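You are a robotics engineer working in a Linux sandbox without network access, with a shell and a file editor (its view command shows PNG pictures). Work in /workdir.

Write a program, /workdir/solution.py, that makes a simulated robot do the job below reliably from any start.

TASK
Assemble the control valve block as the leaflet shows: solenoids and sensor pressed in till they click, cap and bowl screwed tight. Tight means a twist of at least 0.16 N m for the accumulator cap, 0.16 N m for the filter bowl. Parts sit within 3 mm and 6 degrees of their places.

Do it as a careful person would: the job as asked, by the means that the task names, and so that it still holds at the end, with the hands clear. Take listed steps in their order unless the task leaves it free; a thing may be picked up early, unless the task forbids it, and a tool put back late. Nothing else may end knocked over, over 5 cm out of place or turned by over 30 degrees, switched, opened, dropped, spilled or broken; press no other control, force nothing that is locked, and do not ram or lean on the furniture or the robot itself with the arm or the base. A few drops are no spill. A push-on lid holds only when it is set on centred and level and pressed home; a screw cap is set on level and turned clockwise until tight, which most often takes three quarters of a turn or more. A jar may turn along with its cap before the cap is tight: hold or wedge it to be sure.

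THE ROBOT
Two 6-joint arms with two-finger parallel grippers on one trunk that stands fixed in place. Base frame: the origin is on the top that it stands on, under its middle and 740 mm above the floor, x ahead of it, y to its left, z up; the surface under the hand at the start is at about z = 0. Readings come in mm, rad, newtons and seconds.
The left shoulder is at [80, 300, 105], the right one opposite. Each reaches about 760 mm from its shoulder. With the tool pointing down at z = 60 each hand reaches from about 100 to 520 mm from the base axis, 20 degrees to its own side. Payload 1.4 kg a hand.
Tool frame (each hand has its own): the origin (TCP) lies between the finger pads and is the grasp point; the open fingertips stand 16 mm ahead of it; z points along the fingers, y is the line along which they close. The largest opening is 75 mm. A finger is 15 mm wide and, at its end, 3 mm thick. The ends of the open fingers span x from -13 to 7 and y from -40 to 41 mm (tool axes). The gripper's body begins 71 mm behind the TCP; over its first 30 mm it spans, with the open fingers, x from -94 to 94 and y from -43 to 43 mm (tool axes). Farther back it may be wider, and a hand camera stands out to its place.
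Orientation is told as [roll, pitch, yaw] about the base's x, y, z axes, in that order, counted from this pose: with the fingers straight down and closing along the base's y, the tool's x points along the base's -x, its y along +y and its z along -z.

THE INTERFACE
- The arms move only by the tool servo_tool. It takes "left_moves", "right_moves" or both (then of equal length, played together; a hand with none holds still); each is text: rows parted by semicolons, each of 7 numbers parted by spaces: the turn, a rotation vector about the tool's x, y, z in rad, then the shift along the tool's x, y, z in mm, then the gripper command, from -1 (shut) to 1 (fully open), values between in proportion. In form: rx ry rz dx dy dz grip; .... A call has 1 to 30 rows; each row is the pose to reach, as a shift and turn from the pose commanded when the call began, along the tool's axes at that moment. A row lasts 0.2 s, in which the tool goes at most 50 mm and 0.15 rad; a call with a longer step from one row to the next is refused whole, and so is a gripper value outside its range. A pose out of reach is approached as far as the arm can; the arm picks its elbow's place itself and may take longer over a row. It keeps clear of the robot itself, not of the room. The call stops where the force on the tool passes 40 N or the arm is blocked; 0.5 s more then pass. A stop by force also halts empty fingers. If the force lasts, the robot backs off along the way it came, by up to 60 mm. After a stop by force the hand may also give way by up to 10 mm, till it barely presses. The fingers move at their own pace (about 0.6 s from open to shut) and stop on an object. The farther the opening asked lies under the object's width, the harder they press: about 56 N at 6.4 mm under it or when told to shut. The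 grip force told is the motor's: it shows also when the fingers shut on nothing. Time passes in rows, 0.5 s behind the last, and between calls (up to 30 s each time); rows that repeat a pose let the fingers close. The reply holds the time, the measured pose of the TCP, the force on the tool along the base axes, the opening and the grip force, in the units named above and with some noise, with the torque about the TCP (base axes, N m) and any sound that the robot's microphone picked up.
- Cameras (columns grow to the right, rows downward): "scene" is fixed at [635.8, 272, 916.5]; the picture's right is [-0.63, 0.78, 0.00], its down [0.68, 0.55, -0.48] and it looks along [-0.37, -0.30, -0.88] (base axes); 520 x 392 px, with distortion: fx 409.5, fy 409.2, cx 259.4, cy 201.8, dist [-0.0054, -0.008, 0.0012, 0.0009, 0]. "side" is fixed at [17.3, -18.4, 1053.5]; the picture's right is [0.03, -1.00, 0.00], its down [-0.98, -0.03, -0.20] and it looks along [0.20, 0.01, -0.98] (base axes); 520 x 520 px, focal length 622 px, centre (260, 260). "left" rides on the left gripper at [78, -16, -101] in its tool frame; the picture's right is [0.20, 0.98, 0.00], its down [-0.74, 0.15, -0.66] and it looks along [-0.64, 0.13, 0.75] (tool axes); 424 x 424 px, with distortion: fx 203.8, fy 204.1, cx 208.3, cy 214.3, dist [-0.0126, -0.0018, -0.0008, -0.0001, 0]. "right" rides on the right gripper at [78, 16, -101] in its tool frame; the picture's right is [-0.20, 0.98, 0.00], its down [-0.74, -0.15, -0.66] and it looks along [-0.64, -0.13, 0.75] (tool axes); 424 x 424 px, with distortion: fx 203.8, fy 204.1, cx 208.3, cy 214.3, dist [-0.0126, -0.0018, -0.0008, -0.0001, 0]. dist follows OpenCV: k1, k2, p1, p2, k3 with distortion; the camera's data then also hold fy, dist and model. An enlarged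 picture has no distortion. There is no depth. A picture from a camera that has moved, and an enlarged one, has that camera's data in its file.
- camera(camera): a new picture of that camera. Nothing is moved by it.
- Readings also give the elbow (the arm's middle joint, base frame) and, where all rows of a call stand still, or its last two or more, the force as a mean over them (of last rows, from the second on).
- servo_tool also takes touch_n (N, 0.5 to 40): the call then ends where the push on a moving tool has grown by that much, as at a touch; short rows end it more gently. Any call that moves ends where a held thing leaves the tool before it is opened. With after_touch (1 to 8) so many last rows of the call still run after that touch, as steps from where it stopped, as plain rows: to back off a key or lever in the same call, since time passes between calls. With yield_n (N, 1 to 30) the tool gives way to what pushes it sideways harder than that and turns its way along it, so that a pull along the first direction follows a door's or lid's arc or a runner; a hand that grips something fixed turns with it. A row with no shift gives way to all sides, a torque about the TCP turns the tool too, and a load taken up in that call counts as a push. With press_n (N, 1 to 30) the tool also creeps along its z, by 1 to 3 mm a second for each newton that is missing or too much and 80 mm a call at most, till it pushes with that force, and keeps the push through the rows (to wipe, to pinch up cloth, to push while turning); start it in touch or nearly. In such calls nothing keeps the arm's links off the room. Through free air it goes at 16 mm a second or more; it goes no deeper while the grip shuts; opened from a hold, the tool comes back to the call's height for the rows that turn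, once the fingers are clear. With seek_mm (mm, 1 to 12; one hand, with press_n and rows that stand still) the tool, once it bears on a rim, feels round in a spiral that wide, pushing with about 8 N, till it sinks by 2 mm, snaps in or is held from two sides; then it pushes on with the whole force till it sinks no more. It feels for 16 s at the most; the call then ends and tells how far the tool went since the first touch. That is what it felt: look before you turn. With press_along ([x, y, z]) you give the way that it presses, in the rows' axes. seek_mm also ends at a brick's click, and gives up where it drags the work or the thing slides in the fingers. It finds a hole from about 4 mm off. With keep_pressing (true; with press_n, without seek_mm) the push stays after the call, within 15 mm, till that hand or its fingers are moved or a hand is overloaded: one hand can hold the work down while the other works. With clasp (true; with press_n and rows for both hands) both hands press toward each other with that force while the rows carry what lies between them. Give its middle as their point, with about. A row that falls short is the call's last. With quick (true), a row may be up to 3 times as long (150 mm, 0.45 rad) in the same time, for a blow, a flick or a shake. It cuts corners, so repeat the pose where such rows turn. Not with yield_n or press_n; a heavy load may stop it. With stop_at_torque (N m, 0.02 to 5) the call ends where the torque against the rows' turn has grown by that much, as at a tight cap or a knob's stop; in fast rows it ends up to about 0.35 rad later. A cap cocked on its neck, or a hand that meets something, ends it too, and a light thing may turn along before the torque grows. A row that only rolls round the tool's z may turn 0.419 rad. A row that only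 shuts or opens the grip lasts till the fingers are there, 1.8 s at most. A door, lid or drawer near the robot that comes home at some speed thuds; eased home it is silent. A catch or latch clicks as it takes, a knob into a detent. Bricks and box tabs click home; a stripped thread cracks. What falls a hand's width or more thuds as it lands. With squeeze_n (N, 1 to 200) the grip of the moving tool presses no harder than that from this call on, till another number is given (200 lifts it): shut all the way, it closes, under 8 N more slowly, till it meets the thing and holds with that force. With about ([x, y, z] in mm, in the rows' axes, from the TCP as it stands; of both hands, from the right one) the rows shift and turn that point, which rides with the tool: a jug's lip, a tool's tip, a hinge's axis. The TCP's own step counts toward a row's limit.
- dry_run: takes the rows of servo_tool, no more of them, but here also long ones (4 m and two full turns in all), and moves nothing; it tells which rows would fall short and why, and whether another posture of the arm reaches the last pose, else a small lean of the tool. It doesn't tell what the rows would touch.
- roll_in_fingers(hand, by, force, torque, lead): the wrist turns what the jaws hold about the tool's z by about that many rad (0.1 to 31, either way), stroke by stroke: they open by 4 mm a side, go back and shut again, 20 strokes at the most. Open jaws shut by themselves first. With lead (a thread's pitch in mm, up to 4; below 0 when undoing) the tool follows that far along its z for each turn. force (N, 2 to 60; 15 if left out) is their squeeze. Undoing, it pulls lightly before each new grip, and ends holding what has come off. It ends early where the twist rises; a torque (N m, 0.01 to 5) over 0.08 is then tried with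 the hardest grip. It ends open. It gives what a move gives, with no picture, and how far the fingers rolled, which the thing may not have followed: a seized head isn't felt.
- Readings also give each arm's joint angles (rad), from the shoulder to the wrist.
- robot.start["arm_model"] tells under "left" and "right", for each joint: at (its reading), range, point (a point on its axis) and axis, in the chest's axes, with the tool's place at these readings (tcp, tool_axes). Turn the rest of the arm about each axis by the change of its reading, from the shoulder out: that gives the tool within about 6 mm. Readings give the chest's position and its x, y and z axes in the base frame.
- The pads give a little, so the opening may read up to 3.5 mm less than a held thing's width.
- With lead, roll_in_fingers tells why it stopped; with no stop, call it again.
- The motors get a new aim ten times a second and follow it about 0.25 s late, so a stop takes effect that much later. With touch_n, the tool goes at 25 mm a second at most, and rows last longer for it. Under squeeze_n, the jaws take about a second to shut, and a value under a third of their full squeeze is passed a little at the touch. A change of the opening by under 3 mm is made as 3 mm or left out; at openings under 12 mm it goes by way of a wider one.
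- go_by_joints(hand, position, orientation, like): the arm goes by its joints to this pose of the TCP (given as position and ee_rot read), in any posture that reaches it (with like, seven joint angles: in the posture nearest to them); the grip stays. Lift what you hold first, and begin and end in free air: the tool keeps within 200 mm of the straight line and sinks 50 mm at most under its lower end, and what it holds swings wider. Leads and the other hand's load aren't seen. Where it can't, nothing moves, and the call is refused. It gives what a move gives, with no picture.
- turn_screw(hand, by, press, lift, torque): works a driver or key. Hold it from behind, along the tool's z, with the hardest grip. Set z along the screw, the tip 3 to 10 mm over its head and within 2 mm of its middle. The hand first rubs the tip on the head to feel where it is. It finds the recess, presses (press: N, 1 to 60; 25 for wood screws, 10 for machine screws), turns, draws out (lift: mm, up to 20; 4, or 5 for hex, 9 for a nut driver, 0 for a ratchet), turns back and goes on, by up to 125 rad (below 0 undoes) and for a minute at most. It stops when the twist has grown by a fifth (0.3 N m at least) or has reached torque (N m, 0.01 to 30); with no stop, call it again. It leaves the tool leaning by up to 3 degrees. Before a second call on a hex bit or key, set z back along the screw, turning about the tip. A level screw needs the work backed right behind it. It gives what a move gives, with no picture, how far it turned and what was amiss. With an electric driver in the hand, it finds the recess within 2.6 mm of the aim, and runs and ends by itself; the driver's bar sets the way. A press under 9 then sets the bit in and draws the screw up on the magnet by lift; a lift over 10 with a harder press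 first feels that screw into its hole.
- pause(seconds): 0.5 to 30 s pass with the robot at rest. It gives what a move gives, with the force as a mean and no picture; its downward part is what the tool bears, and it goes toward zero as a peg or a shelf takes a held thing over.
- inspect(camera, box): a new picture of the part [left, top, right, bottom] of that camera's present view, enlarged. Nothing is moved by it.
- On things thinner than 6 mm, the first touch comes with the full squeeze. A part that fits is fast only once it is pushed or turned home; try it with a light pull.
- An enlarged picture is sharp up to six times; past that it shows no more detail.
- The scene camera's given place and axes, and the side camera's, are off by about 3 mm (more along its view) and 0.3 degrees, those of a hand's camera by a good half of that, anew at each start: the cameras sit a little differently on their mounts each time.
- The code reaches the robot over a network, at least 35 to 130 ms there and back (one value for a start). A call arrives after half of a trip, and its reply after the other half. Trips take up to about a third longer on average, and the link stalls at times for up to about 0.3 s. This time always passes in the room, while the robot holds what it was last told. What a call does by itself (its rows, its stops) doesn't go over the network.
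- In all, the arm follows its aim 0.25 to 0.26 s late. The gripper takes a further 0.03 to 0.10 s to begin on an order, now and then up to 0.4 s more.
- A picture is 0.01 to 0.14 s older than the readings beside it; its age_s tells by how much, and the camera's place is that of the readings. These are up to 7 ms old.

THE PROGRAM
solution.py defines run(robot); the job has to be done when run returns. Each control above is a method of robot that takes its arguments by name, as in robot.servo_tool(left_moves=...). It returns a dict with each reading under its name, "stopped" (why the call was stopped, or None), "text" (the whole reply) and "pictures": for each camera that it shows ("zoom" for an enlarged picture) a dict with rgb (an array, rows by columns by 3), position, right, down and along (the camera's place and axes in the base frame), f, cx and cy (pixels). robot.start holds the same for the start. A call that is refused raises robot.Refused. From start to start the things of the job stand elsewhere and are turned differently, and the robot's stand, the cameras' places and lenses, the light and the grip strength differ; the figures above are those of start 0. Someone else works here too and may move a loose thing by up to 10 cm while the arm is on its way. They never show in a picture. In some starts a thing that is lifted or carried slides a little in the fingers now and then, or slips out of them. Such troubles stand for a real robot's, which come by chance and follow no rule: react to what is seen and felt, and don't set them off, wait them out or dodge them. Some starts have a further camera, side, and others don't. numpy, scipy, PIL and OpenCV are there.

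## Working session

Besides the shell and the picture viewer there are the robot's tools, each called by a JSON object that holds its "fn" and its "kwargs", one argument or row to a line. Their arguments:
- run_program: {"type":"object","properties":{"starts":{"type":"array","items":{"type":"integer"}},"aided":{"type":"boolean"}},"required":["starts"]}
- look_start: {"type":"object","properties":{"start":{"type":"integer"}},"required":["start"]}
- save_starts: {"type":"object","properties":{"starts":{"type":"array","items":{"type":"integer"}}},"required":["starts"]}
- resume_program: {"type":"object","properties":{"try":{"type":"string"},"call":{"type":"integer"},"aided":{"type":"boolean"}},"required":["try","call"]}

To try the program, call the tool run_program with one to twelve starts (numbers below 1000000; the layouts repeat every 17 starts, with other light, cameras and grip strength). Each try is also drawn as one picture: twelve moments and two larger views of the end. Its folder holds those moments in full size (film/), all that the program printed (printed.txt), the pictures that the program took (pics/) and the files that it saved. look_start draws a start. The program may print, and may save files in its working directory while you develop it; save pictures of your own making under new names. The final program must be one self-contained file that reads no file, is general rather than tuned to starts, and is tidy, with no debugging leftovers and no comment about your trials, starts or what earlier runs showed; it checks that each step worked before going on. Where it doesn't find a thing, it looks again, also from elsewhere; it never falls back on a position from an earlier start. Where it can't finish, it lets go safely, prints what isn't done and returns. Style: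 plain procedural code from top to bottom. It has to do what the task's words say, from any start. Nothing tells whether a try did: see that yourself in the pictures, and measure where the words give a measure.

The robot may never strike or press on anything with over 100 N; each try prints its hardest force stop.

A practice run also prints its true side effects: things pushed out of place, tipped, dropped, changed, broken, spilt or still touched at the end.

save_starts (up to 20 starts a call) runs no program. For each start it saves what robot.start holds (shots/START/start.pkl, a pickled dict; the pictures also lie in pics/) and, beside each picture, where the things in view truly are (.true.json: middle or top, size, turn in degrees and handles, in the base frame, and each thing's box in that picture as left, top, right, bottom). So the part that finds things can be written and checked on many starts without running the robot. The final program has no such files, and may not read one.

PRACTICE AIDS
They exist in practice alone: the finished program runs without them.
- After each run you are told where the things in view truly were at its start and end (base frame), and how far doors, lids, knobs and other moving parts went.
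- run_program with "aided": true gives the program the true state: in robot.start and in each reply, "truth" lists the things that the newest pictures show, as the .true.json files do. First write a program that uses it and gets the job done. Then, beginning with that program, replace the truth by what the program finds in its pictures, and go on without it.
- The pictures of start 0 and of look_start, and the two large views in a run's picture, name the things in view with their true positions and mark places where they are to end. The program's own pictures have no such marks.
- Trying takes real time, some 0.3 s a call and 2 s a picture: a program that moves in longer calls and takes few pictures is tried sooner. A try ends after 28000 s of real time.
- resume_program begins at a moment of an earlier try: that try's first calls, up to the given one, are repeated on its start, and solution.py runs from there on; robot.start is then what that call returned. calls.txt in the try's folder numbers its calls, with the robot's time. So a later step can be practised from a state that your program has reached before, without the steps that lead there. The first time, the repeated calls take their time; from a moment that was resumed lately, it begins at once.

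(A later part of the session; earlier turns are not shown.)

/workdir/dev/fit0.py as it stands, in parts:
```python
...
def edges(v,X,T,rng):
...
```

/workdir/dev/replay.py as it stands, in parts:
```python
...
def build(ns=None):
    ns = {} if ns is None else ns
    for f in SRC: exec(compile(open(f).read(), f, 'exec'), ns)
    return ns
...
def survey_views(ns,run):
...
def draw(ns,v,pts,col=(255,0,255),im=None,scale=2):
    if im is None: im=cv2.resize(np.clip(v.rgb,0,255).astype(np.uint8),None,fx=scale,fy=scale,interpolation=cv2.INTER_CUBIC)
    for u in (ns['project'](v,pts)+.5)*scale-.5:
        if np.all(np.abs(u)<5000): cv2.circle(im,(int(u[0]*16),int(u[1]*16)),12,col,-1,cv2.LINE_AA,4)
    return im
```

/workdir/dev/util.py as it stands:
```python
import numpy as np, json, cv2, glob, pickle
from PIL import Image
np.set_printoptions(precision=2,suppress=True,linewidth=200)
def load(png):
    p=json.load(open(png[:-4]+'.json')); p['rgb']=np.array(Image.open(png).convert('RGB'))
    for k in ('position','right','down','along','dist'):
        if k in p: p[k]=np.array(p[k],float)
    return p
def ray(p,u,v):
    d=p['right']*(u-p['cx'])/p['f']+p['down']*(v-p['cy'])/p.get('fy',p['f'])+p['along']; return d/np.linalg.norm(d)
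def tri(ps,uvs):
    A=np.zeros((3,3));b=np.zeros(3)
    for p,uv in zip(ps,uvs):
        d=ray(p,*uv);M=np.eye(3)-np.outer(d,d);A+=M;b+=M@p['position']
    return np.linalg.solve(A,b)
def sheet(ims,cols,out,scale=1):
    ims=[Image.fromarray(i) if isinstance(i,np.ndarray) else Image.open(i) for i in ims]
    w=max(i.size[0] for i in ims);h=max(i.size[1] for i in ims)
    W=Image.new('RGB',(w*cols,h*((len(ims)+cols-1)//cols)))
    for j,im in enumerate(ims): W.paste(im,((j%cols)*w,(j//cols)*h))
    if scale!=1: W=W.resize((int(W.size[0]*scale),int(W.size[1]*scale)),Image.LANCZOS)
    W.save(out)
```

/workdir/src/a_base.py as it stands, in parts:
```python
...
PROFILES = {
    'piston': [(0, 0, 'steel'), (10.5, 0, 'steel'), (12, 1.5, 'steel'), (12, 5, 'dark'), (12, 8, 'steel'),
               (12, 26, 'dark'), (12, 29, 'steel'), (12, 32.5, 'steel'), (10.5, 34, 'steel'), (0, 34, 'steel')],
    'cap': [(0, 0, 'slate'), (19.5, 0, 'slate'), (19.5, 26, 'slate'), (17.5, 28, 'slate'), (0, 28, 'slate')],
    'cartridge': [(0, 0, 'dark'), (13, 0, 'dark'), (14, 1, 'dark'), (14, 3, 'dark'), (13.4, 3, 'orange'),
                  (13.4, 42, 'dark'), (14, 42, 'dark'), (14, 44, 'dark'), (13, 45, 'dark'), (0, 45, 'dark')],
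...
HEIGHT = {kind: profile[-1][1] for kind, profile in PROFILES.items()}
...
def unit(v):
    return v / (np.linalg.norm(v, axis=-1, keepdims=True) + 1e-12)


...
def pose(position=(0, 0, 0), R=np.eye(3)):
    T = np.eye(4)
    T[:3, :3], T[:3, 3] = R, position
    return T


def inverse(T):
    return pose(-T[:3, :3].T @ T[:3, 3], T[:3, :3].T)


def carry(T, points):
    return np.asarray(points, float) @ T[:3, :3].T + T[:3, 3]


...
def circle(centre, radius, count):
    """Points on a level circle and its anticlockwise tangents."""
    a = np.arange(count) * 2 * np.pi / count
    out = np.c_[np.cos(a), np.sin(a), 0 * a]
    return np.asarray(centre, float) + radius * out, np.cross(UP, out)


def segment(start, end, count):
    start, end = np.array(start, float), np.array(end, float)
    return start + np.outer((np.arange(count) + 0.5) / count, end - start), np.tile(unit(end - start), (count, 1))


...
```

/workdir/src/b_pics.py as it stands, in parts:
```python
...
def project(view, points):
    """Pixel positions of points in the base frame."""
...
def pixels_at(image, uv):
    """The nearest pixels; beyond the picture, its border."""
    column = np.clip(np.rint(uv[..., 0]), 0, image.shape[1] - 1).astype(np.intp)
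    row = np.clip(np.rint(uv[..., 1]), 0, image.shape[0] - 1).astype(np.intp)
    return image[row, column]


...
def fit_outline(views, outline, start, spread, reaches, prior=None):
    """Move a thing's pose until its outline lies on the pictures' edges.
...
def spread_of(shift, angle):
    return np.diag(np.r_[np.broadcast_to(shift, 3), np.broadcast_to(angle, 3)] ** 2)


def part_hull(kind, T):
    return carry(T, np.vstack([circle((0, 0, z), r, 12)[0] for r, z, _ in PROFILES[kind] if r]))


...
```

```bash
cd /workdir/dev; cat > ../src/b_pics2.py <<'EOF'


# ---------------------------------------------------------------- the parts' looks

@lru_cache(None)
def part_shape(kind):
    """The radius at every quarter mm of height, and points and tangents on all the part's circular edges."""
    profile = PROFILES[kind]
    radii = np.zeros(int(4 * HEIGHT[kind]) + 2)
    for (r0, z0, _), (r1, z1, _) in zip(profile, profile[1:]):
        radii[int(4 * z0) + 1:int(4 * z1) + 1] = np.linspace(r0, r1, int(4 * z1) - int(4 * z0))
    circles = [circle((0, 0, z), r, int(12 + 3 * r)) for r, z, _ in profile if r]
    return radii, np.vstack([c[0] for c in circles]), np.vstack([c[1] for c in circles])


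def in_sight(kind, points, eye):
    """Which of these points, in the part's own frame, the part itself does not hide from the eye."""
    radii = part_shape(kind)[0]
    way = points[:, None] + np.r_[0.6, 1.2, np.arange(2, 46, 1.5)][:, None] * unit(eye - points)[:, None]
    level = np.clip(np.ceil(4 * way[..., 2]), 0, len(radii) - 1).astype(np.intp)
    return (np.hypot(way[..., 0], way[..., 1]) >= radii[level] - 0.05).all(1)


def part_outline(kind):
    def outline(eye):
        pieces = [part_shape(kind)[1:]]
        away, heading = np.hypot(*eye[:2]), np.arctan2(eye[1], eye[0])
        for (r, z0, _), (r1, z1, _) in zip(PROFILES[kind], PROFILES[kind][1:]):
            if r == r1 and 0 < r < away:
                for a in heading + np.arccos(r / away) * np.array([1, -1]):
                    x, y = r * np.cos(a), r * np.sin(a)
                    pieces.append(segment((x, y, z0), (x, y, z1), int((z1 - z0) / 1.2) + 1))
        points, tangents = (np.vstack(v) for v in zip(*pieces))
        seen = in_sight(kind, points, eye)
        return points[seen], tangents[seen], np.zeros((seen.sum(), 3))
    return outline
EOF
cat >> replay.py <<'EOF'
KIND={'accumulator piston':'piston','accumulator cap':'cap','filter cartridge':'cartridge','filter bowl':'bowl','pressure sensor':'sensor','shift solenoid':'solenoid',
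 'green valve spool':'green','red valve spool':'red','blue valve spool':'blue','yellow valve spool':'yellow'}
def true_parts(ns,truth):
    out=[]
    for t in truth:
        if t['name'] in KIND:
            k=KIND[t['name']]; c=np.array(t['centre'],float)
            out.append((k,np.r_[c[:2],4. if k in('red','yellow') else 0.]))
    return out
def calibrate(ns,views):
    S=ns['S']; res=[ns['search_rings'](v,np.arange(200,380,5.),np.arange(-220,320,5.),np.arange(-.1,.11,.1)) for v in views]
    order=np.argsort([-r[1] for r in res]); S.estimate[:2]=res[order[0]][0][:2,3]
    for i in order: views[i].sighted=ns['sight_block'](views[i])
    for v in views:
        v.pose=ns['camera_pose'](v,S.estimate)
EOF
cat > t2.py <<'EOF'
from replay import *
ns=build(globals())
views,truth=survey_views(ns,sys.argv[1]); calibrate(ns,views)
ims=[]
for k,p in true_parts(ns,truth):
    c=[]
    for i,v in enumerate(views):
        h=part_hull(k,pose(p)); uv=project(v,h)
        if (pixels_at(v.free,uv)>0).all() and (h-v.pose[:3,3]).dot(v.pose[:3,2]).min()>30: c.append((np.linalg.norm(p-v.pose[:3,3]),i))
    c.sort(); out=[]
    for d,i in c[:3]:
        v=views[i]
        f=fit_outline([(v,v.free)],part_outline(k),pose(p),spread_of([5,5,.3],.003),[6,6,4,3,2,1.5,1.2])
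        out.append('%d %s %.2f'%(i,(f.pose[:3,3]-p)[:2],f.share))
        if len(out)<3:
            pts=carry(f.pose,part_outline(k)(carry(inverse(f.pose),v.pose[:3,3]))[0])
            im=draw(ns,v,pts,scale=4); u=(project(v,p+[0,0,HEIGHT[k]/2])*4).astype(int)
            ims.append(np.pad(im,((130,130),(130,130),(0,0)))[u[1]:u[1]+260,u[0]:u[0]+260])
    print(k,p,len(c),' | '.join(out))
sheet(ims,7,'/tmp/s.png')
EOF
python3 t2.py ../runs/010_start0 && python3 -c "import shutil;shutil.copy('/tmp/s.png','/tmp/a.png')" && python3 t2.py ../runs/010_start1
```

```text
green [445. -72.   0.] 13 21 [1.34 4.24] 0.76 | 22 [-1.5   3.14] 0.81 | 14 [2.36 2.55] 0.72
red [260. 275.   4.] 3 12 [-0.78  2.42] 0.43 | 32 [-3.28 -5.73] 0.34 | 29 [-1.2  0.7] 0.36
blue [406.  82.   0.] 14 6 [0.58 0.52] 0.20 | 7 [-0.91  0.47] 0.50 | 21 [-3.5   2.64] 0.60
yellow [260. 235.   4.] 5 9 [-2.4   4.99] 0.59 | 4 [2.02 5.07] 0.55 | 32 [-1.85  1.17] 0.40
piston [483. 157.   0.] 10 7 [-1.95  5.15] 0.52 | 0 [-1.74  5.27] 0.60 | 21 [0.84 8.41] 0.73
cartridge [176.  47.   0.] 4 3 [-0.41  1.79] 0.55 | 5 [-3.27  3.92] 0.50 | 20 [-2.82  5.42] 0.59
solenoid [175. -48.   0.] 5 18 [0.38 4.87] 0.56 | 20 [-1.58  2.9 ] 0.50 | 31 [1.23 0.43] 0.38
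solenoid [ 431. -131.    0.] 15 22 [-1.49  3.76] 0.74 | 21 [0.82 2.92] 0.68 | 32 [-0.15  1.55] 0.28
solenoid [ 339. -286.    0.] 7 1 [-2.85  2.13] 0.62 | 25 [-2.98  2.59] 0.68 | 23 [-0.24  1.04] 0.69
solenoid [ 433. -258.    0.] 9 22 [-0.47  3.37] 0.70 | 25 [-3.46  3.78] 0.77 | 20 [3.37 2.04] 0.83
cap [478. 267.   0.] 9 7 [-1.85  4.96] 0.79 | 11 [-4.62  5.77] 0.84 | 10 [-5.3   5.72] 0.92
bowl [369. 154.   0.] 9 8 [-2.61  6.48] 0.84 | 5 [-0.92  6.42] 0.76 | 21 [-1.39  7.45] 0.76
sensor [108. -24.   0.] 4 18 [0.06 1.89] 0.40 | 3 [-1.13  0.63] 0.65 | 19 [-1.68  1.88] 0.44
green [392. 228.   0.] 9 0 [-0.36 -4.35] 0.38 | 7 [0.07 1.07] 0.30 | 10 [-0.67  0.65] 0.25
red [260. 275.   4.] 6 8 [-2.73 -0.15] 0.37 | 9 [-4.09  1.33] 0.57 | 12 [-3.01 -2.93] 0.38
blue [181. -50.   0.] 5 18 [-4.33  0.77] 0.69 | 14 [-3.82  1.31] 0.36 | 20 [0.01 0.72] 0.30
yellow [260. 235.   4.] 7 8 [ 0.53 -0.06] 0.27 | 5 [-3.62  1.69] 0.60 | 9 [-4.67  0.74] 0.50
piston [ 440. -107.    0.] 15 22 [-3.04 -2.43] 0.25 | 21 [-2.08 -2.55] 0.23 | 31 [-2.15 -0.19] 0.35
cartridge [477.  26.   0.] 14 6 [-3.45 -3.06] 0.65 | 21 [-2.38 -2.25] 0.69 | 7 [-7.4   0.07] 0.66
solenoid [131. -43.   0.] 3 18 [-0.43 -0.72] 0.39 | 3 [-4.33 -4.22] 0.66 | 31 [-1.19 -0.36] 0.26
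solenoid [186.   6.   0.] 4 3 [-3.13 -3.65] 0.63 | 5 [-1.42 -0.53] 0.24 | 20 [-1.31 -1.17] 0.28
solenoid [ 300. -247.    0.] 5 23 [-0.27 -1.13] 0.34 | 20 [-0.1  -0.44] 0.24 | 16 [-3.4  -1.71] 0.44
solenoid [431. -25.   0.] 14 14 [-0.64  0.07] 0.25 | 21 [-2.93 -2.47] 0.63 | 6 [-3.81 -3.57] 0.73
cap [154. 283.   0.] 3 9 [-1.87  1.31] 0.41 | 17 [-6.6   9.69] 0.58 | 31 [-7.35  6.16] 0.77
bowl [126.  19.   0.] 3 3 [-4.8  -1.85] 0.71 | 18 [-6.06  1.43] 0.77 | 31 [-8.59  1.54] 0.85
sensor [ 167. -238.    0.] 4 24 [-6.38 -5.33] 0.32 | 19 [-4.36 -2.35] 0.60 | 2 [ 0.08 -1.77] 0.25
```

View /tmp/a.png

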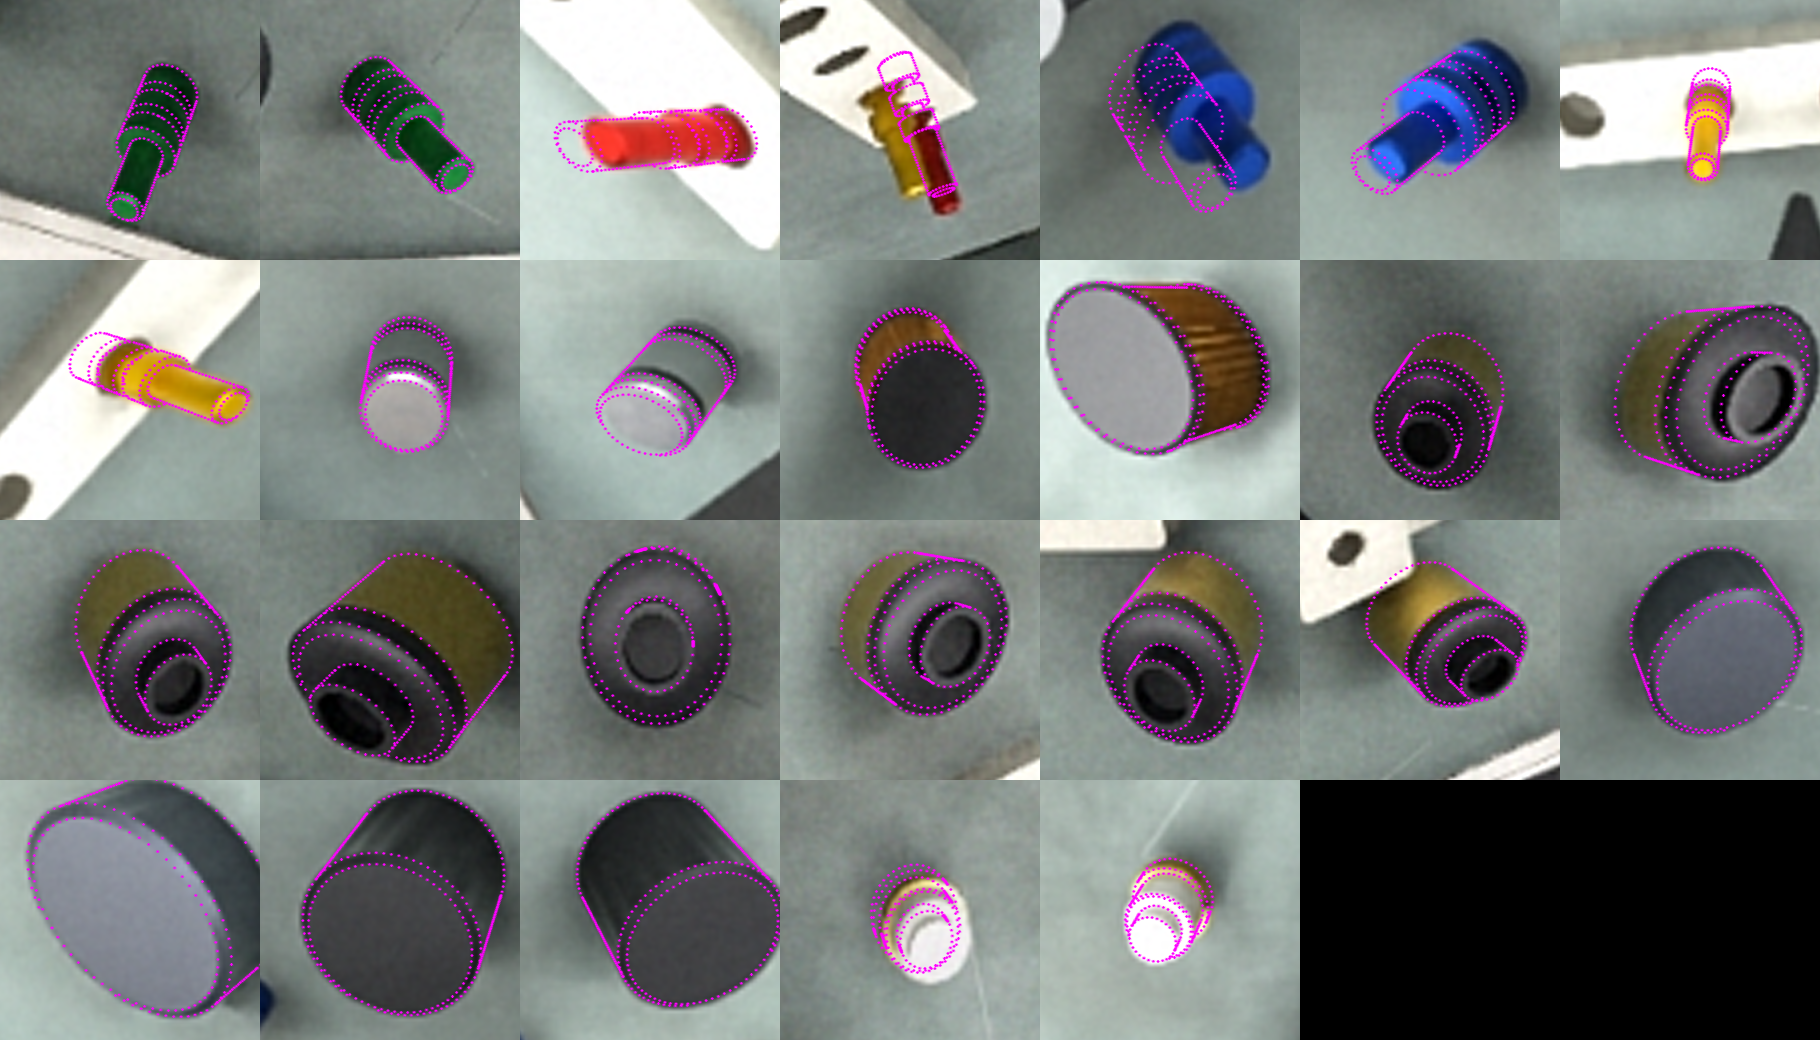

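{"fn": "run_program", "kwargs": {
  "starts": [2,4,5,6,7,9,10,11,12,13,14,15],
  "aided": true
}}

```text
start 2: the program ran to its end; ended at 77 s after 66 calls; force stops 0; side effects: none; picture: runs/011_start2/film.png
truly, at the start (base frame, mm): green valve spool middle [445.0, 89.0, 28.0], turned -59.0 degrees; red valve spool middle [260.0, 375.0, 32.0], turned -90.0 degrees; blue valve spool middle [336.0, 274.0, 28.0], turned -1.0 degrees; yellow valve spool middle [260.0, 335.0, 32.0], turned -90.0 degrees; accumulator piston middle [178.0, 152.0, 17.0], turned -48.0 degrees; filter cartridge middle [526.0, 359.0, 23.0], turned 41.0 degrees; shift solenoid middle [335.0, -129.0, 27.0], turned -61.0 degrees; shift solenoid middle [432.0, -57.0, 27.0], turned -170.0 degrees; shift solenoid middle [103.0, -43.0, 27.0], turned 63.0 degrees; shift solenoid middle [91.0, -147.0, 27.0], turned 106.0 degrees; accumulator cap middle [442.0, 38.0, 14.0], turned -95.0 degrees; filter bowl middle [335.0, 453.0, 26.0], turned 145.0 degrees; pressure sensor middle [179.0, 41.0, 22.0], turned 3.0 degrees; small seal box middle [635.0, -370.0, 24.0], turned -92.0 degrees; small seal bin middle [653.0, -370.0, 38.0], turned -91.0 degrees; small plug box middle [635.0, -500.0, 24.0], turned -90.0 degrees
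truly, at the end (base frame, mm): green valve spool middle [445.0, 89.0, 28.0], turned -59.0 degrees; red valve spool middle [260.0, 375.0, 32.0], turned -90.0 degrees; blue valve spool middle [336.0, 274.0, 28.0], turned -1.0 degrees; yellow valve spool middle [260.0, 335.0, 32.0], turned -90.0 degrees; accumulator piston middle [178.0, 152.0, 17.0], turned -48.0 degrees; filter cartridge middle [526.0, 359.0, 23.0], turned 41.0 degrees; shift solenoid middle [335.0, -129.0, 27.0], turned -61.0 degrees; shift solenoid middle [432.0, -57.0, 27.0], turned -170.0 degrees; shift solenoid middle [103.0, -43.0, 27.0], turned 63.0 degrees; shift solenoid middle [91.0, -147.0, 27.0], turned 106.0 degrees; accumulator cap middle [442.0, 38.0, 14.0], turned -95.0 degrees; filter bowl middle [335.0, 453.0, 26.0], turned 145.0 degrees; pressure sensor middle [179.0, 41.0, 22.0], turned 3.0 degrees; small plug box middle [635.0, -500.0, 24.0], turned -90.0 degrees; small seal box middle [635.0, -370.0, 24.0], turned -92.0 degrees; small plug bin middle [653.0, -500.0, 38.0], turned -89.0 degrees

start 4: the program ran to its end; ended at 79 s after 66 calls; force stops 0; side effects: none; picture: runs/011_start4/film.png
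truly, at the start (base frame, mm): green valve spool middle [170.0, 249.0, 28.0], turned 70.0 degrees; red valve spool middle [260.0, 275.0, 32.0], turned -90.0 degrees; blue valve spool middle [155.0, -32.0, 28.0], turned 36.0 degrees; yellow valve spool middle [260.0, 235.0, 32.0], turned -90.0 degrees; accumulator piston middle [442.0, 199.0, 17.0], turned 94.0 degrees; filter cartridge middle [247.0, 341.0, 23.0], turned -48.0 degrees; shift solenoid middle [222.0, -175.0, 27.0], turned -9.0 degrees; shift solenoid middle [481.0, -278.0, 27.0], turned -169.0 degrees; shift solenoid middle [408.0, -387.0, 27.0], turned -29.0 degrees; shift solenoid middle [450.0, -94.0, 27.0], turned -9.0 degrees; accumulator cap middle [185.0, 23.0, 14.0], turned -153.0 degrees; filter bowl middle [449.0, 321.0, 26.0], turned 167.0 degrees; pressure sensor middle [242.0, -353.0, 22.0], turned -98.0 degrees; small seal box middle [635.0, -470.0, 24.0], turned -92.0 degrees; small seal bin middle [653.0, -470.0, 38.0], turned -91.0 degrees; leaflet middle [609.0, 28.0, 133.0], turned -88.0 degrees
truly, at the end (base frame, mm): green valve spool middle [170.0, 249.0, 28.0], turned 70.0 degrees; red valve spool middle [260.0, 275.0, 32.0], turned -90.0 degrees; blue valve spool middle [155.0, -32.0, 28.0], turned 36.0 degrees; yellow valve spool middle [260.0, 235.0, 32.0], turned -90.0 degrees; accumulator piston middle [442.0, 199.0, 17.0], turned 94.0 degrees; filter cartridge middle [247.0, 341.0, 23.0], turned -48.0 degrees; shift solenoid middle [222.0, -175.0, 27.0], turned -9.0 degrees; shift solenoid middle [481.0, -278.0, 27.0], turned -169.0 degrees; shift solenoid middle [408.0, -387.0, 27.0], turned -29.0 degrees; shift solenoid middle [450.0, -94.0, 27.0], turned -9.0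 degrees; accumulator cap middle [185.0, 23.0, 14.0], turned -153.0 degrees; filter bowl middle [449.0, 321.0, 26.0], turned 167.0 degrees; pressure sensor middle [242.0, -353.0, 22.0], turned -98.0 degrees; small seal box middle [635.0, -470.0, 24.0], turned -92.0 degrees; small plug box middle [635.0, -600.0, 24.0], turned -90.0 degrees; small seal bin middle [653.0, -470.0, 38.0], turned -91.0 degrees

start 5: the program ran to its end; ended at 75 s after 66 calls; force stops 0; side effects: none; picture: runs/011_start5/film.png
truly, at the start (base frame, mm): green valve spool middle [463.0, 122.0, 28.0], turned 116.0 degrees; red valve spool middle [260.0, 375.0, 32.0], turned -90.0 degrees; blue valve spool middle [411.0, 189.0, 28.0], turned -116.0 degrees; yellow valve spool middle [260.0, 335.0, 32.0], turned -90.0 degrees; accumulator piston middle [360.0, 487.0, 17.0], turned -111.0 degrees; filter cartridge middle [463.0, 344.0, 23.0], turned -76.0 degrees; shift solenoid middle [253.0, -192.0, 27.0], turned -65.0 degrees; shift solenoid middle [212.0, 91.0, 27.0], turned -57.0 degrees; shift solenoid middle [314.0, -189.0, 27.0], turned 168.0 degrees; shift solenoid middle [474.0, -15.0, 27.0], turned 69.0 degrees; accumulator cap middle [183.0, 180.0, 14.0], turned 30.0 degrees; filter bowl middle [300.0, 213.0, 26.0], turned 103.0 degrees; pressure sensor middle [399.0, 6.0, 22.0], turned 135.0 degrees; small seal box middle [635.0, -370.0, 24.0], turned -92.0 degrees; small seal bin middle [653.0, -370.0, 38.0], turned -91.0 degrees; leaflet middle [634.0, 71.0, 133.0], turned -94.0 degrees
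truly, at the end (base frame, mm): green valve spool middle [463.0, 122.0, 28.0], turned 116.0 degrees; red valve spool middle [260.0, 375.0, 32.0], turned -90.0 degrees; blue valve spool middle [411.0, 189.0, 28.0], turned -116.0 degrees; yellow valve spool middle [260.0, 335.0, 32.0], turned -90.0 degrees; accumulator piston middle [360.0, 487.0, 17.0], turned -111.0 degrees; filter cartridge middle [463.0, 344.0, 23.0], turned -76.0 degrees; shift solenoid middle [253.0, -192.0, 27.0], turned -65.0 degrees; shift solenoid middle [212.0, 91.0, 27.0], turned -57.0 degrees; shift solenoid middle [314.0, -189.0, 27.0], turned 168.0 degrees; shift solenoid middle [474.0, -15.0, 27.0], turned 69.0 degrees; accumulator cap middle [183.0, 180.0, 14.0], turned 30.0 degrees; filter bowl middle [300.0, 213.0, 26.0], turned 103.0 degrees; pressure sensor middle [399.0, 6.0, 22.0], turned 135.0 degrees; small plug box middle [635.0, -500.0, 24.0], turned -90.0 degrees; small seal box middle [635.0, -370.0, 24.0], turned -92.0 degrees; small plug bin middle [653.0, -500.0, 38.0], turned -89.0 degrees

start 6: the program ran to its end; ended at 75 s after 62 calls; force stops 0; side effects: none; picture: runs/011_start6/film.png
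truly, at the start (base frame, mm): green valve spool middle [373.0, -29.0, 28.0], turned 106.0 degrees; red valve spool middle [210.0, 225.0, 32.0], turned -90.0 degrees; blue valve spool middle [154.0, 59.0, 28.0], turned 123.0 degrees; yellow valve spool middle [210.0, 185.0, 32.0], turned -90.0 degrees; accumulator piston middle [382.0, -189.0, 17.0], turned -16.0 degrees; filter cartridge middle [356.0, 70.0, 23.0], turned 48.0 degrees; shift solenoid middle [213.0, -439.0, 27.0], turned 33.0 degrees; shift solenoid middle [372.0, -107.0, 27.0], turned 106.0 degrees; shift solenoid middle [70.0, -131.0, 27.0], turned 172.0 degrees; shift solenoid middle [223.0, -310.0, 27.0], turned -68.0 degrees; accumulator cap middle [92.0, 79.0, 14.0], turned -29.0 degrees; filter bowl middle [350.0, 185.0, 26.0], turned -160.0 degrees; pressure sensor middle [127.0, -250.0, 22.0], turned 3.0 degrees; leaflet middle [563.0, -163.0, 133.0], turned -105.0 degrees; small seal box middle [585.0, -520.0, 24.0], turned -92.0 degrees; small seal bin middle [603.0, -520.0, 38.0], turned -91.0 degrees
truly, at the end (base frame, mm): green valve spool middle [373.0, -29.0, 28.0], turned 106.0 degrees; red valve spool middle [210.0, 225.0, 32.0], turned -90.0 degrees; blue valve spool middle [154.0, 59.0, 28.0], turned 123.0 degrees; yellow valve spool middle [210.0, 185.0, 32.0], turned -90.0 degrees; accumulator piston middle [382.0, -189.0, 17.0], turned -16.0 degrees; filter cartridge middle [356.0, 70.0, 23.0], turned 48.0 degrees; shift solenoid middle [213.0, -439.0, 27.0], turned 33.0 degrees; shift solenoid middle [372.0, -107.0, 27.0], turned 106.0 degrees; shift solenoid middle [70.0, -131.0, 27.0], turned 172.0 degrees; shift solenoid middle [223.0, -310.0, 27.0], turned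 -68.0 degrees; accumulator cap middle [92.0, 79.0, 14.0], turned -29.0 degrees; filter bowl middle [350.0, 185.0, 26.0], turned -160.0 degrees; pressure sensor middle [127.0, -250.0, 22.0], turned 3.0 degrees; small seal box middle [585.0, -520.0, 24.0], turned -92.0 degrees; small seal bin middle [603.0, -520.0, 38.0], turned -91.0 degrees; small plug box middle [585.0, -650.0, 24.0], turned -90.0 degrees

start 7: the program ran to its end; ended at 81 s after 66 calls; force stops 0; side effects: none; picture: runs/011_start7/film.png
truly, at the start (base frame, mm): green valve spool middle [435.0, 216.0, 28.0], turned -65.0 degrees; red valve spool middle [260.0, 275.0, 32.0], turned -90.0 degrees; blue valve spool middle [204.0, 29.0, 28.0], turned 45.0 degrees; yellow valve spool middle [260.0, 235.0, 32.0], turned -90.0 degrees; accumulator piston middle [444.0, 270.0, 17.0], turned -45.0 degrees; filter cartridge middle [377.0, 196.0, 23.0], turned -10.0 degrees; shift solenoid middle [415.0, -136.0, 27.0], turned -84.0 degrees; shift solenoid middle [150.0, -225.0, 27.0], turned -65.0 degrees; shift solenoid middle [325.0, -348.0, 27.0], turned 128.0 degrees; shift solenoid middle [489.0, -358.0, 27.0], turned 175.0 degrees; accumulator cap middle [142.0, 52.0, 14.0], turned 13.0 degrees; filter bowl middle [440.0, -37.0, 26.0], turned 22.0 degrees; pressure sensor middle [460.0, -218.0, 22.0], turned -88.0 degrees; leaflet middle [610.0, -89.0, 133.0], turned -90.0 degrees; small seal bin middle [653.0, -470.0, 38.0], turned -91.0 degrees; small plug box middle [635.0, -600.0, 24.0], turned -90.0 degrees
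truly, at the end (base frame, mm): green valve spool middle [435.0, 216.0, 28.0], turned -65.0 degrees; red valve spool middle [260.0, 275.0, 32.0], turned -90.0 degrees; blue valve spool middle [204.0, 29.0, 28.0], turned 45.0 degrees; yellow valve spool middle [260.0, 235.0, 32.0], turned -90.0 degrees; accumulator piston middle [444.0, 270.0, 17.0], turned -45.0 degrees; filter cartridge middle [377.0, 196.0, 23.0], turned -10.0 degrees; shift solenoid middle [415.0, -136.0, 27.0], turned -84.0 degrees; shift solenoid middle [150.0, -225.0, 27.0], turned -65.0 degrees; shift solenoid middle [325.0, -348.0, 27.0], turned 128.0 degrees; shift solenoid middle [489.0, -358.0, 27.0], turned 175.0 degrees; accumulator cap middle [142.0, 52.0, 14.0], turned 13.0 degrees; filter bowl middle [440.0, -37.0, 26.0], turned 22.0 degrees; pressure sensor middle [460.0, -218.0, 22.0], turned -88.0 degrees; small seal box middle [635.0, -470.0, 24.0], turned -92.0 degrees; small plug box middle [635.0, -600.0, 24.0], turned -90.0 degrees; small seal bin middle [653.0, -470.0, 38.0], turned -91.0 degrees

start 9: the program ran to its end; ended at 76 s after 66 calls; force stops 0; side effects: none; picture: runs/011_start9/film.png
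truly, at the start (base frame, mm): green valve spool middle [140.0, 223.0, 28.0], turned 79.0 degrees; red valve spool middle [260.0, 375.0, 32.0], turned -90.0 degrees; blue valve spool middle [225.0, 84.0, 28.0], turned -107.0 degrees; yellow valve spool middle [260.0, 335.0, 32.0], turned -90.0 degrees; accumulator piston middle [448.0, 189.0, 17.0], turned -99.0 degrees; filter cartridge middle [456.0, 287.0, 23.0], turned -133.0 degrees; shift solenoid middle [160.0, -253.0, 27.0], turned -26.0 degrees; shift solenoid middle [137.0, -40.0, 27.0], turned 101.0 degrees; shift solenoid middle [188.0, 20.0, 27.0], turned 94.0 degrees; shift solenoid middle [334.0, -196.0, 27.0], turned -64.0 degrees; accumulator cap middle [356.0, 262.0, 14.0], turned 24.0 degrees; filter bowl middle [470.0, 97.0, 26.0], turned -157.0 degrees; pressure sensor middle [378.0, -319.0, 22.0], turned -16.0 degrees; small seal box middle [635.0, -370.0, 24.0], turned -92.0 degrees; small seal bin middle [653.0, -370.0, 38.0], turned -91.0 degrees; small plug box middle [635.0, -500.0, 24.0], turned -90.0 degrees
truly, at the end (base frame, mm): green valve spool middle [140.0, 223.0, 28.0], turned 79.0 degrees; red valve spool middle [260.0, 375.0, 32.0], turned -90.0 degrees; blue valve spool middle [225.0, 84.0, 28.0], turned -107.0 degrees; yellow valve spool middle [260.0, 335.0, 32.0], turned -90.0 degrees; accumulator piston middle [448.0, 189.0, 17.0], turned -99.0 degrees; filter cartridge middle [456.0, 287.0, 23.0], turned -133.0 degrees; shift solenoid middle [160.0, -253.0, 27.0], turned -26.0 degrees; shift solenoid middle [137.0, -40.0, 27.0], turned 101.0 degrees; shift solenoid middle [188.0, 20.0, 27.0], turned 94.0 degrees; shift solenoid middle [334.0, -196.0, 27.0],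 turned -64.0 degrees; accumulator cap middle [356.0, 262.0, 14.0], turned 24.0 degrees; filter bowl middle [470.0, 97.0, 26.0], turned -157.0 degrees; pressure sensor middle [378.0, -319.0, 22.0], turned -16.0 degrees; small plug box middle [635.0, -500.0, 24.0], turned -90.0 degrees; small seal box middle [635.0, -370.0, 24.0], turned -92.0 degrees; small plug bin middle [653.0, -500.0, 38.0], turned -89.0 degrees

start 10: the program ran to its end; ended at 68 s after 62 calls; force stops 0; side effects: none; picture: runs/011_start10/film.png
truly, at the start (base frame, mm): green valve spool middle [232.0, 125.0, 28.0], turned 71.0 degrees; red valve spool middle [260.0, 175.0, 32.0], turned -90.0 degrees; blue valve spool middle [420.0, -9.0, 28.0], turned 155.0 degrees; yellow valve spool middle [260.0, 135.0, 32.0], turned -90.0 degrees; accumulator piston middle [175.0, -98.0, 17.0], turned 144.0 degrees; filter cartridge middle [87.0, 26.0, 23.0], turned -35.0 degrees; shift solenoid middle [161.0, -205.0, 27.0], turned 106.0 degrees; shift solenoid middle [91.0, -455.0, 27.0], turned 106.0 degrees; shift solenoid middle [322.0, -325.0, 27.0], turned -52.0 degrees; shift solenoid middle [376.0, -519.0, 27.0], turned 36.0 degrees; accumulator cap middle [73.0, -95.0, 14.0], turned 4.0 degrees; filter bowl middle [358.0, 110.0, 26.0], turned -156.0 degrees; pressure sensor middle [232.0, -388.0, 22.0], turned -117.0 degrees; leaflet middle [602.0, -66.0, 133.0], turned -78.0 degrees; small seal box middle [635.0, -570.0, 24.0], turned -92.0 degrees; small seal bin middle [653.0, -570.0, 38.0], turned -91.0 degrees
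truly, at the end (base frame, mm): green valve spool middle [232.0, 125.0, 28.0], turned 71.0 degrees; red valve spool middle [260.0, 175.0, 32.0], turned -90.0 degrees; blue valve spool middle [420.0, -9.0, 28.0], turned 155.0 degrees; yellow valve spool middle [260.0, 135.0, 32.0], turned -90.0 degrees; accumulator piston middle [175.0, -98.0, 17.0], turned 144.0 degrees; filter cartridge middle [87.0, 26.0, 23.0], turned -35.0 degrees; shift solenoid middle [161.0, -205.0, 27.0], turned 106.0 degrees; shift solenoid middle [91.0, -455.0, 27.0], turned 106.0 degrees; shift solenoid middle [322.0, -325.0, 27.0], turned -52.0 degrees; shift solenoid middle [376.0, -519.0, 27.0], turned 36.0 degrees; accumulator cap middle [73.0, -95.0, 14.0], turned 4.0 degrees; filter bowl middle [358.0, 110.0, 26.0], turned -156.0 degrees; pressure sensor middle [232.0, -388.0, 22.0], turned -117.0 degrees; small seal box middle [635.0, -570.0, 24.0], turned -92.0 degrees; small seal bin middle [653.0, -570.0, 38.0], turned -91.0 degrees

start 11: the program ran to its end; ended at 70 s after 62 calls; force stops 0; side effects: none; picture: runs/011_start11/film.png
truly, at the start (base frame, mm): green valve spool middle [195.0, 185.0, 28.0], turned -131.0 degrees; red valve spool middle [260.0, 575.0, 32.0], turned -90.0 degrees; blue valve spool middle [182.0, 335.0, 28.0], turned -13.0 degrees; yellow valve spool middle [260.0, 535.0, 32.0], turned -90.0 degrees; accumulator piston middle [116.0, 417.0, 17.0], turned 49.0 degrees; filter cartridge middle [447.0, 515.0, 23.0], turned -128.0 degrees; shift solenoid middle [285.0, -125.0, 27.0], turned 164.0 degrees; shift solenoid middle [402.0, -43.0, 27.0], turned 59.0 degrees; shift solenoid middle [256.0, -31.0, 27.0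], turned -164.0 degrees; shift solenoid middle [281.0, 37.0, 27.0], turned -56.0 degrees; accumulator cap middle [127.0, 185.0, 14.0], turned -120.0 degrees; filter bowl middle [453.0, 382.0, 26.0], turned -97.0 degrees; pressure sensor middle [207.0, 54.0, 22.0], turned -157.0 degrees; leaflet middle [626.0, 251.0, 133.0], turned -87.0 degrees; small plug box middle [635.0, -300.0, 24.0], turned -90.0 degrees; small plug bin middle [653.0, -300.0, 38.0], turned -89.0 degrees
truly, at the end (base frame, mm): green valve spool middle [195.0, 185.0, 28.0], turned -131.0 degrees; red valve spool middle [260.0, 575.0, 32.0], turned -90.0 degrees; blue valve spool middle [182.0, 335.0, 28.0], turned -13.0 degrees; yellow valve spool middle [260.0, 535.0, 32.0], turned -90.0 degrees; accumulator piston middle [116.0, 417.0, 17.0], turned 49.0 degrees; filter cartridge middle [447.0, 515.0, 23.0], turned -128.0 degrees; shift solenoid middle [285.0, -125.0, 27.0], turned 164.0 degrees; shift solenoid middle [402.0, -43.0, 27.0], turned 59.0 degrees; shift solenoid middle [256.0, -31.0, 27.0], turned -164.0 degrees; shift solenoid middle [281.0, 37.0, 27.0], turned -56.0 degrees; accumulator cap middle [127.0, 185.0, 14.0], turned -120.0 degrees; filter bowl middle [453.0, 382.0, 26.0], turned -97.0 degrees; pressure sensor middle [207.0, 54.0, 22.0], turned -157.0 degrees; small plug box middle [635.0, -300.0, 24.0], turned -90.0 degrees; leaflet middle [626.0, 251.0, 133.0], turned -87.0 degrees

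start 12: the program ran to its end; ended at 72 s after 62 calls; force stops 0; side effects: none; picture: runs/011_start12/film.png
truly, at the start (base frame, mm): green valve spool middle [415.0, -155.0, 28.0], turned -47.0 degrees; red valve spool middle [260.0, 175.0, 32.0], turned -90.0 degrees; blue valve spool middle [339.0, 106.0, 28.0], turned -38.0 degrees; yellow valve spool middle [260.0, 135.0, 32.0], turned -90.0 degrees; accumulator piston middle [111.0, 185.0, 17.0], turned 35.0 degrees; filter cartridge middle [459.0, 206.0, 23.0], turned 4.0 degrees; shift solenoid middle [125.0, -168.0, 27.0], turned 163.0 degrees; shift solenoid middle [481.0, -398.0, 27.0], turned -70.0 degrees; shift solenoid middle [169.0, -434.0, 27.0], turned 96.0 degrees; shift solenoid middle [453.0, -234.0, 27.0], turned 59.0 degrees; accumulator cap middle [144.0, 69.0, 14.0], turned 139.0 degrees; filter bowl middle [447.0, 125.0, 26.0], turned 25.0 degrees; pressure sensor middle [251.0, -370.0, 22.0], turned 98.0 degrees; leaflet middle [633.0, -130.0, 133.0], turned -82.0 degrees; small seal box middle [635.0, -570.0, 24.0], turned -92.0 degrees; small seal bin middle [653.0, -570.0, 38.0], turned -91.0 degrees
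truly, at the end (base frame, mm): green valve spool middle [415.0, -155.0, 28.0], turned -47.0 degrees; red valve spool middle [260.0, 175.0, 32.0], turned -90.0 degrees; blue valve spool middle [339.0, 106.0, 28.0], turned -38.0 degrees; yellow valve spool middle [260.0, 135.0, 32.0], turned -90.0 degrees; accumulator piston middle [111.0, 185.0, 17.0], turned 35.0 degrees; filter cartridge middle [459.0, 206.0, 23.0], turned 4.0 degrees; shift solenoid middle [125.0, -168.0, 27.0], turned 163.0 degrees; shift solenoid middle [481.0, -398.0, 27.0], turned -70.0 degrees; shift solenoid middle [169.0, -434.0, 27.0], turned 96.0 degrees; shift solenoid middle [453.0, -234.0, 27.0], turned 59.0 degrees; accumulator cap middle [144.0, 69.0, 14.0], turned 139.0 degrees; filter bowl middle [447.0, 125.0, 26.0], turned 25.0 degrees; pressure sensor middle [251.0, -370.0, 22.0], turned 98.0 degrees; small seal box middle [635.0, -570.0, 24.0], turned -92.0 degrees; small seal bin middle [653.0, -570.0, 38.0], turned -91.0 degrees

start 13: the program ran to its end; ended at 79 s after 66 calls; force stops 0; side effects: none; picture: runs/011_start13/film.png
truly, at the start (base frame, mm): green valve spool middle [404.0, 234.0, 28.0], turned 156.0 degrees; red valve spool middle [260.0, 275.0, 32.0], turned -90.0 degrees; blue valve spool middle [125.0, 207.0, 28.0], turned -13.0 degrees; yellow valve spool middle [260.0, 235.0, 32.0], turned -90.0 degrees; accumulator piston middle [427.0, -110.0, 17.0], turned 8.0 degrees; filter cartridge middle [464.0, -58.0, 23.0], turned 88.0 degrees; shift solenoid middle [113.0, -98.0, 27.0], turned -136.0 degrees; shift solenoid middle [460.0, -352.0, 27.0], turned -33.0 degrees; shift solenoid middle [152.0, 11.0, 27.0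], turned -172.0 degrees; shift solenoid middle [164.0, -62.0, 27.0], turned -95.0 degrees; accumulator cap middle [377.0, 285.0, 14.0], turned -66.0 degrees; filter bowl middle [200.0, 203.0, 26.0], turned -12.0 degrees; pressure sensor middle [416.0, -64.0, 22.0], turned -41.0 degrees; small seal box middle [635.0, -470.0, 24.0], turned -92.0 degrees; leaflet middle [623.0, -63.0, 133.0], turned -83.0 degrees; small seal bin middle [653.0, -470.0, 38.0], turned -91.0 degrees
truly, at the end (base frame, mm): green valve spool middle [404.0, 234.0, 28.0], turned 156.0 degrees; red valve spool middle [260.0, 275.0, 32.0], turned -90.0 degrees; blue valve spool middle [125.0, 207.0, 28.0], turned -13.0 degrees; yellow valve spool middle [260.0, 235.0, 32.0], turned -90.0 degrees; accumulator piston middle [427.0, -110.0, 17.0], turned 8.0 degrees; filter cartridge middle [464.0, -58.0, 23.0], turned 88.0 degrees; shift solenoid middle [113.0, -98.0, 27.0], turned -136.0 degrees; shift solenoid middle [460.0, -352.0, 27.0], turned -33.0 degrees; shift solenoid middle [152.0, 11.0, 27.0], turned -172.0 degrees; shift solenoid middle [164.0, -62.0, 27.0], turned -95.0 degrees; accumulator cap middle [377.0, 285.0, 14.0], turned -66.0 degrees; filter bowl middle [200.0, 203.0, 26.0], turned -12.0 degrees; pressure sensor middle [416.0, -64.0, 22.0], turned -41.0 degrees; small seal box middle [635.0, -470.0, 24.0], turned -92.0 degrees; small plug box middle [635.0, -600.0, 24.0], turned -90.0 degrees; small seal bin middle [653.0, -470.0, 38.0], turned -91.0 degrees

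start 14: the program ran to its end; ended at 76 s after 66 calls; force stops 0; side effects: none; picture: runs/011_start14/film.png
truly, at the start (base frame, mm): green valve spool middle [420.0, 149.0, 28.0], turned 129.0 degrees; red valve spool middle [260.0, 275.0, 32.0], turned -90.0 degrees; blue valve spool middle [333.0, 316.0, 28.0], turned 156.0 degrees; yellow valve spool middle [260.0, 235.0, 32.0], turned -90.0 degrees; accumulator piston middle [417.0, -133.0, 17.0], turned 2.0 degrees; filter cartridge middle [245.0, 330.0, 23.0], turned 67.0 degrees; shift solenoid middle [260.0, -295.0, 27.0], turned -24.0 degrees; shift solenoid middle [491.0, -84.0, 27.0], turned -91.0 degrees; shift solenoid middle [168.0, -200.0, 27.0], turned -150.0 degrees; shift solenoid middle [413.0, -325.0, 27.0], turned 131.0 degrees; accumulator cap middle [428.0, 74.0, 14.0], turned -9.0 degrees; filter bowl middle [96.0, -77.0, 26.0], turned 57.0 degrees; pressure sensor middle [302.0, -194.0, 22.0], turned -54.0 degrees; small seal box middle [635.0, -470.0, 24.0], turned -92.0 degrees; small seal bin middle [653.0, -470.0, 38.0], turned -91.0 degrees; leaflet middle [637.0, -41.0, 133.0], turned -86.0 degrees
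truly, at the end (base frame, mm): green valve spool middle [420.0, 149.0, 28.0], turned 129.0 degrees; red valve spool middle [260.0, 275.0, 32.0], turned -90.0 degrees; blue valve spool middle [333.0, 316.0, 28.0], turned 156.0 degrees; yellow valve spool middle [260.0, 235.0, 32.0], turned -90.0 degrees; accumulator piston middle [417.0, -133.0, 17.0], turned 2.0 degrees; filter cartridge middle [245.0, 330.0, 23.0], turned 67.0 degrees; shift solenoid middle [260.0, -295.0, 27.0], turned -24.0 degrees; shift solenoid middle [491.0, -84.0, 27.0], turned -91.0 degrees; shift solenoid middle [168.0, -200.0, 27.0], turned -150.0 degrees; shift solenoid middle [413.0, -325.0, 27.0], turned 131.0 degrees; accumulator cap middle [428.0, 74.0, 14.0], turned -9.0 degrees; filter bowl middle [96.0, -77.0, 26.0], turned 57.0 degrees; pressure sensor middle [302.0, -194.0, 22.0], turned -54.0 degrees; small seal box middle [635.0, -470.0, 24.0], turned -92.0 degrees; small plug box middle [635.0, -600.0, 24.0], turned -90.0 degrees; small seal bin middle [653.0, -470.0, 38.0], turned -91.0 degrees

start 15: the program ran to its end; ended at 76 s after 66 calls; force stops 0; side effects: none; picture: runs/011_start15/film.png
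truly, at the start (base frame, mm): green valve spool middle [135.0, 437.0, 28.0], turned -20.0 degrees; red valve spool middle [260.0, 375.0, 32.0], turned -90.0 degrees; blue valve spool middle [328.0, -152.0, 28.0], turned -7.0 degrees; yellow valve spool middle [260.0, 335.0, 32.0], turned -90.0 degrees; accumulator piston middle [353.0, 249.0, 17.0], turned 99.0 degrees; filter cartridge middle [458.0, 50.0, 23.0], turned 0.0 degrees; shift solenoid middle [201.0, 88.0, 27.0], turned -53.0 degrees; shift solenoid middle [310.0, -102.0, 27.0], turned -165.0 degrees; shift solenoid middle [112.0, -143.0, 27.0], turned 110.0 degrees; shift solenoid middle [462.0, -219.0, 27.0], turned -39.0 degrees; accumulator cap middle [433.0, 355.0, 14.0], turned 0.0 degrees; filter bowl middle [453.0, 144.0, 26.0], turned 33.0 degrees; pressure sensor middle [233.0, 2.0, 22.0], turned -46.0 degrees; small seal box middle [635.0, -370.0, 24.0], turned -92.0 degrees; small seal bin middle [653.0, -370.0, 38.0], turned -91.0 degrees; small plug bin middle [653.0, -500.0, 38.0], turned -89.0 degrees
truly, at the end (base frame, mm): green valve spool middle [135.0, 437.0, 28.0], turned -20.0 degrees; red valve spool middle [260.0, 375.0, 32.0], turned -90.0 degrees; blue valve spool middle [328.0, -152.0, 28.0], turned -7.0 degrees; yellow valve spool middle [260.0, 335.0, 32.0], turned -90.0 degrees; accumulator piston middle [353.0, 249.0, 17.0], turned 99.0 degrees; filter cartridge middle [458.0, 50.0, 23.0], turned 0.0 degrees; shift solenoid middle [201.0, 88.0, 27.0], turned -53.0 degrees; shift solenoid middle [310.0, -102.0, 27.0], turned -165.0 degrees; shift solenoid middle [112.0, -143.0, 27.0], turned 110.0 degrees; shift solenoid middle [462.0, -219.0, 27.0], turned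 -39.0 degrees; accumulator cap middle [433.0, 355.0, 14.0], turned 0.0 degrees; filter bowl middle [453.0, 144.0, 26.0], turned 33.0 degrees; pressure sensor middle [233.0, 2.0, 22.0], turned -46.0 degrees; small plug box middle [635.0, -500.0, 24.0], turned -90.0 degrees; small seal box middle [635.0, -370.0, 24.0], turned -92.0 degrees; small plug bin middle [653.0, -500.0, 38.0], turned -89.0 degrees
```

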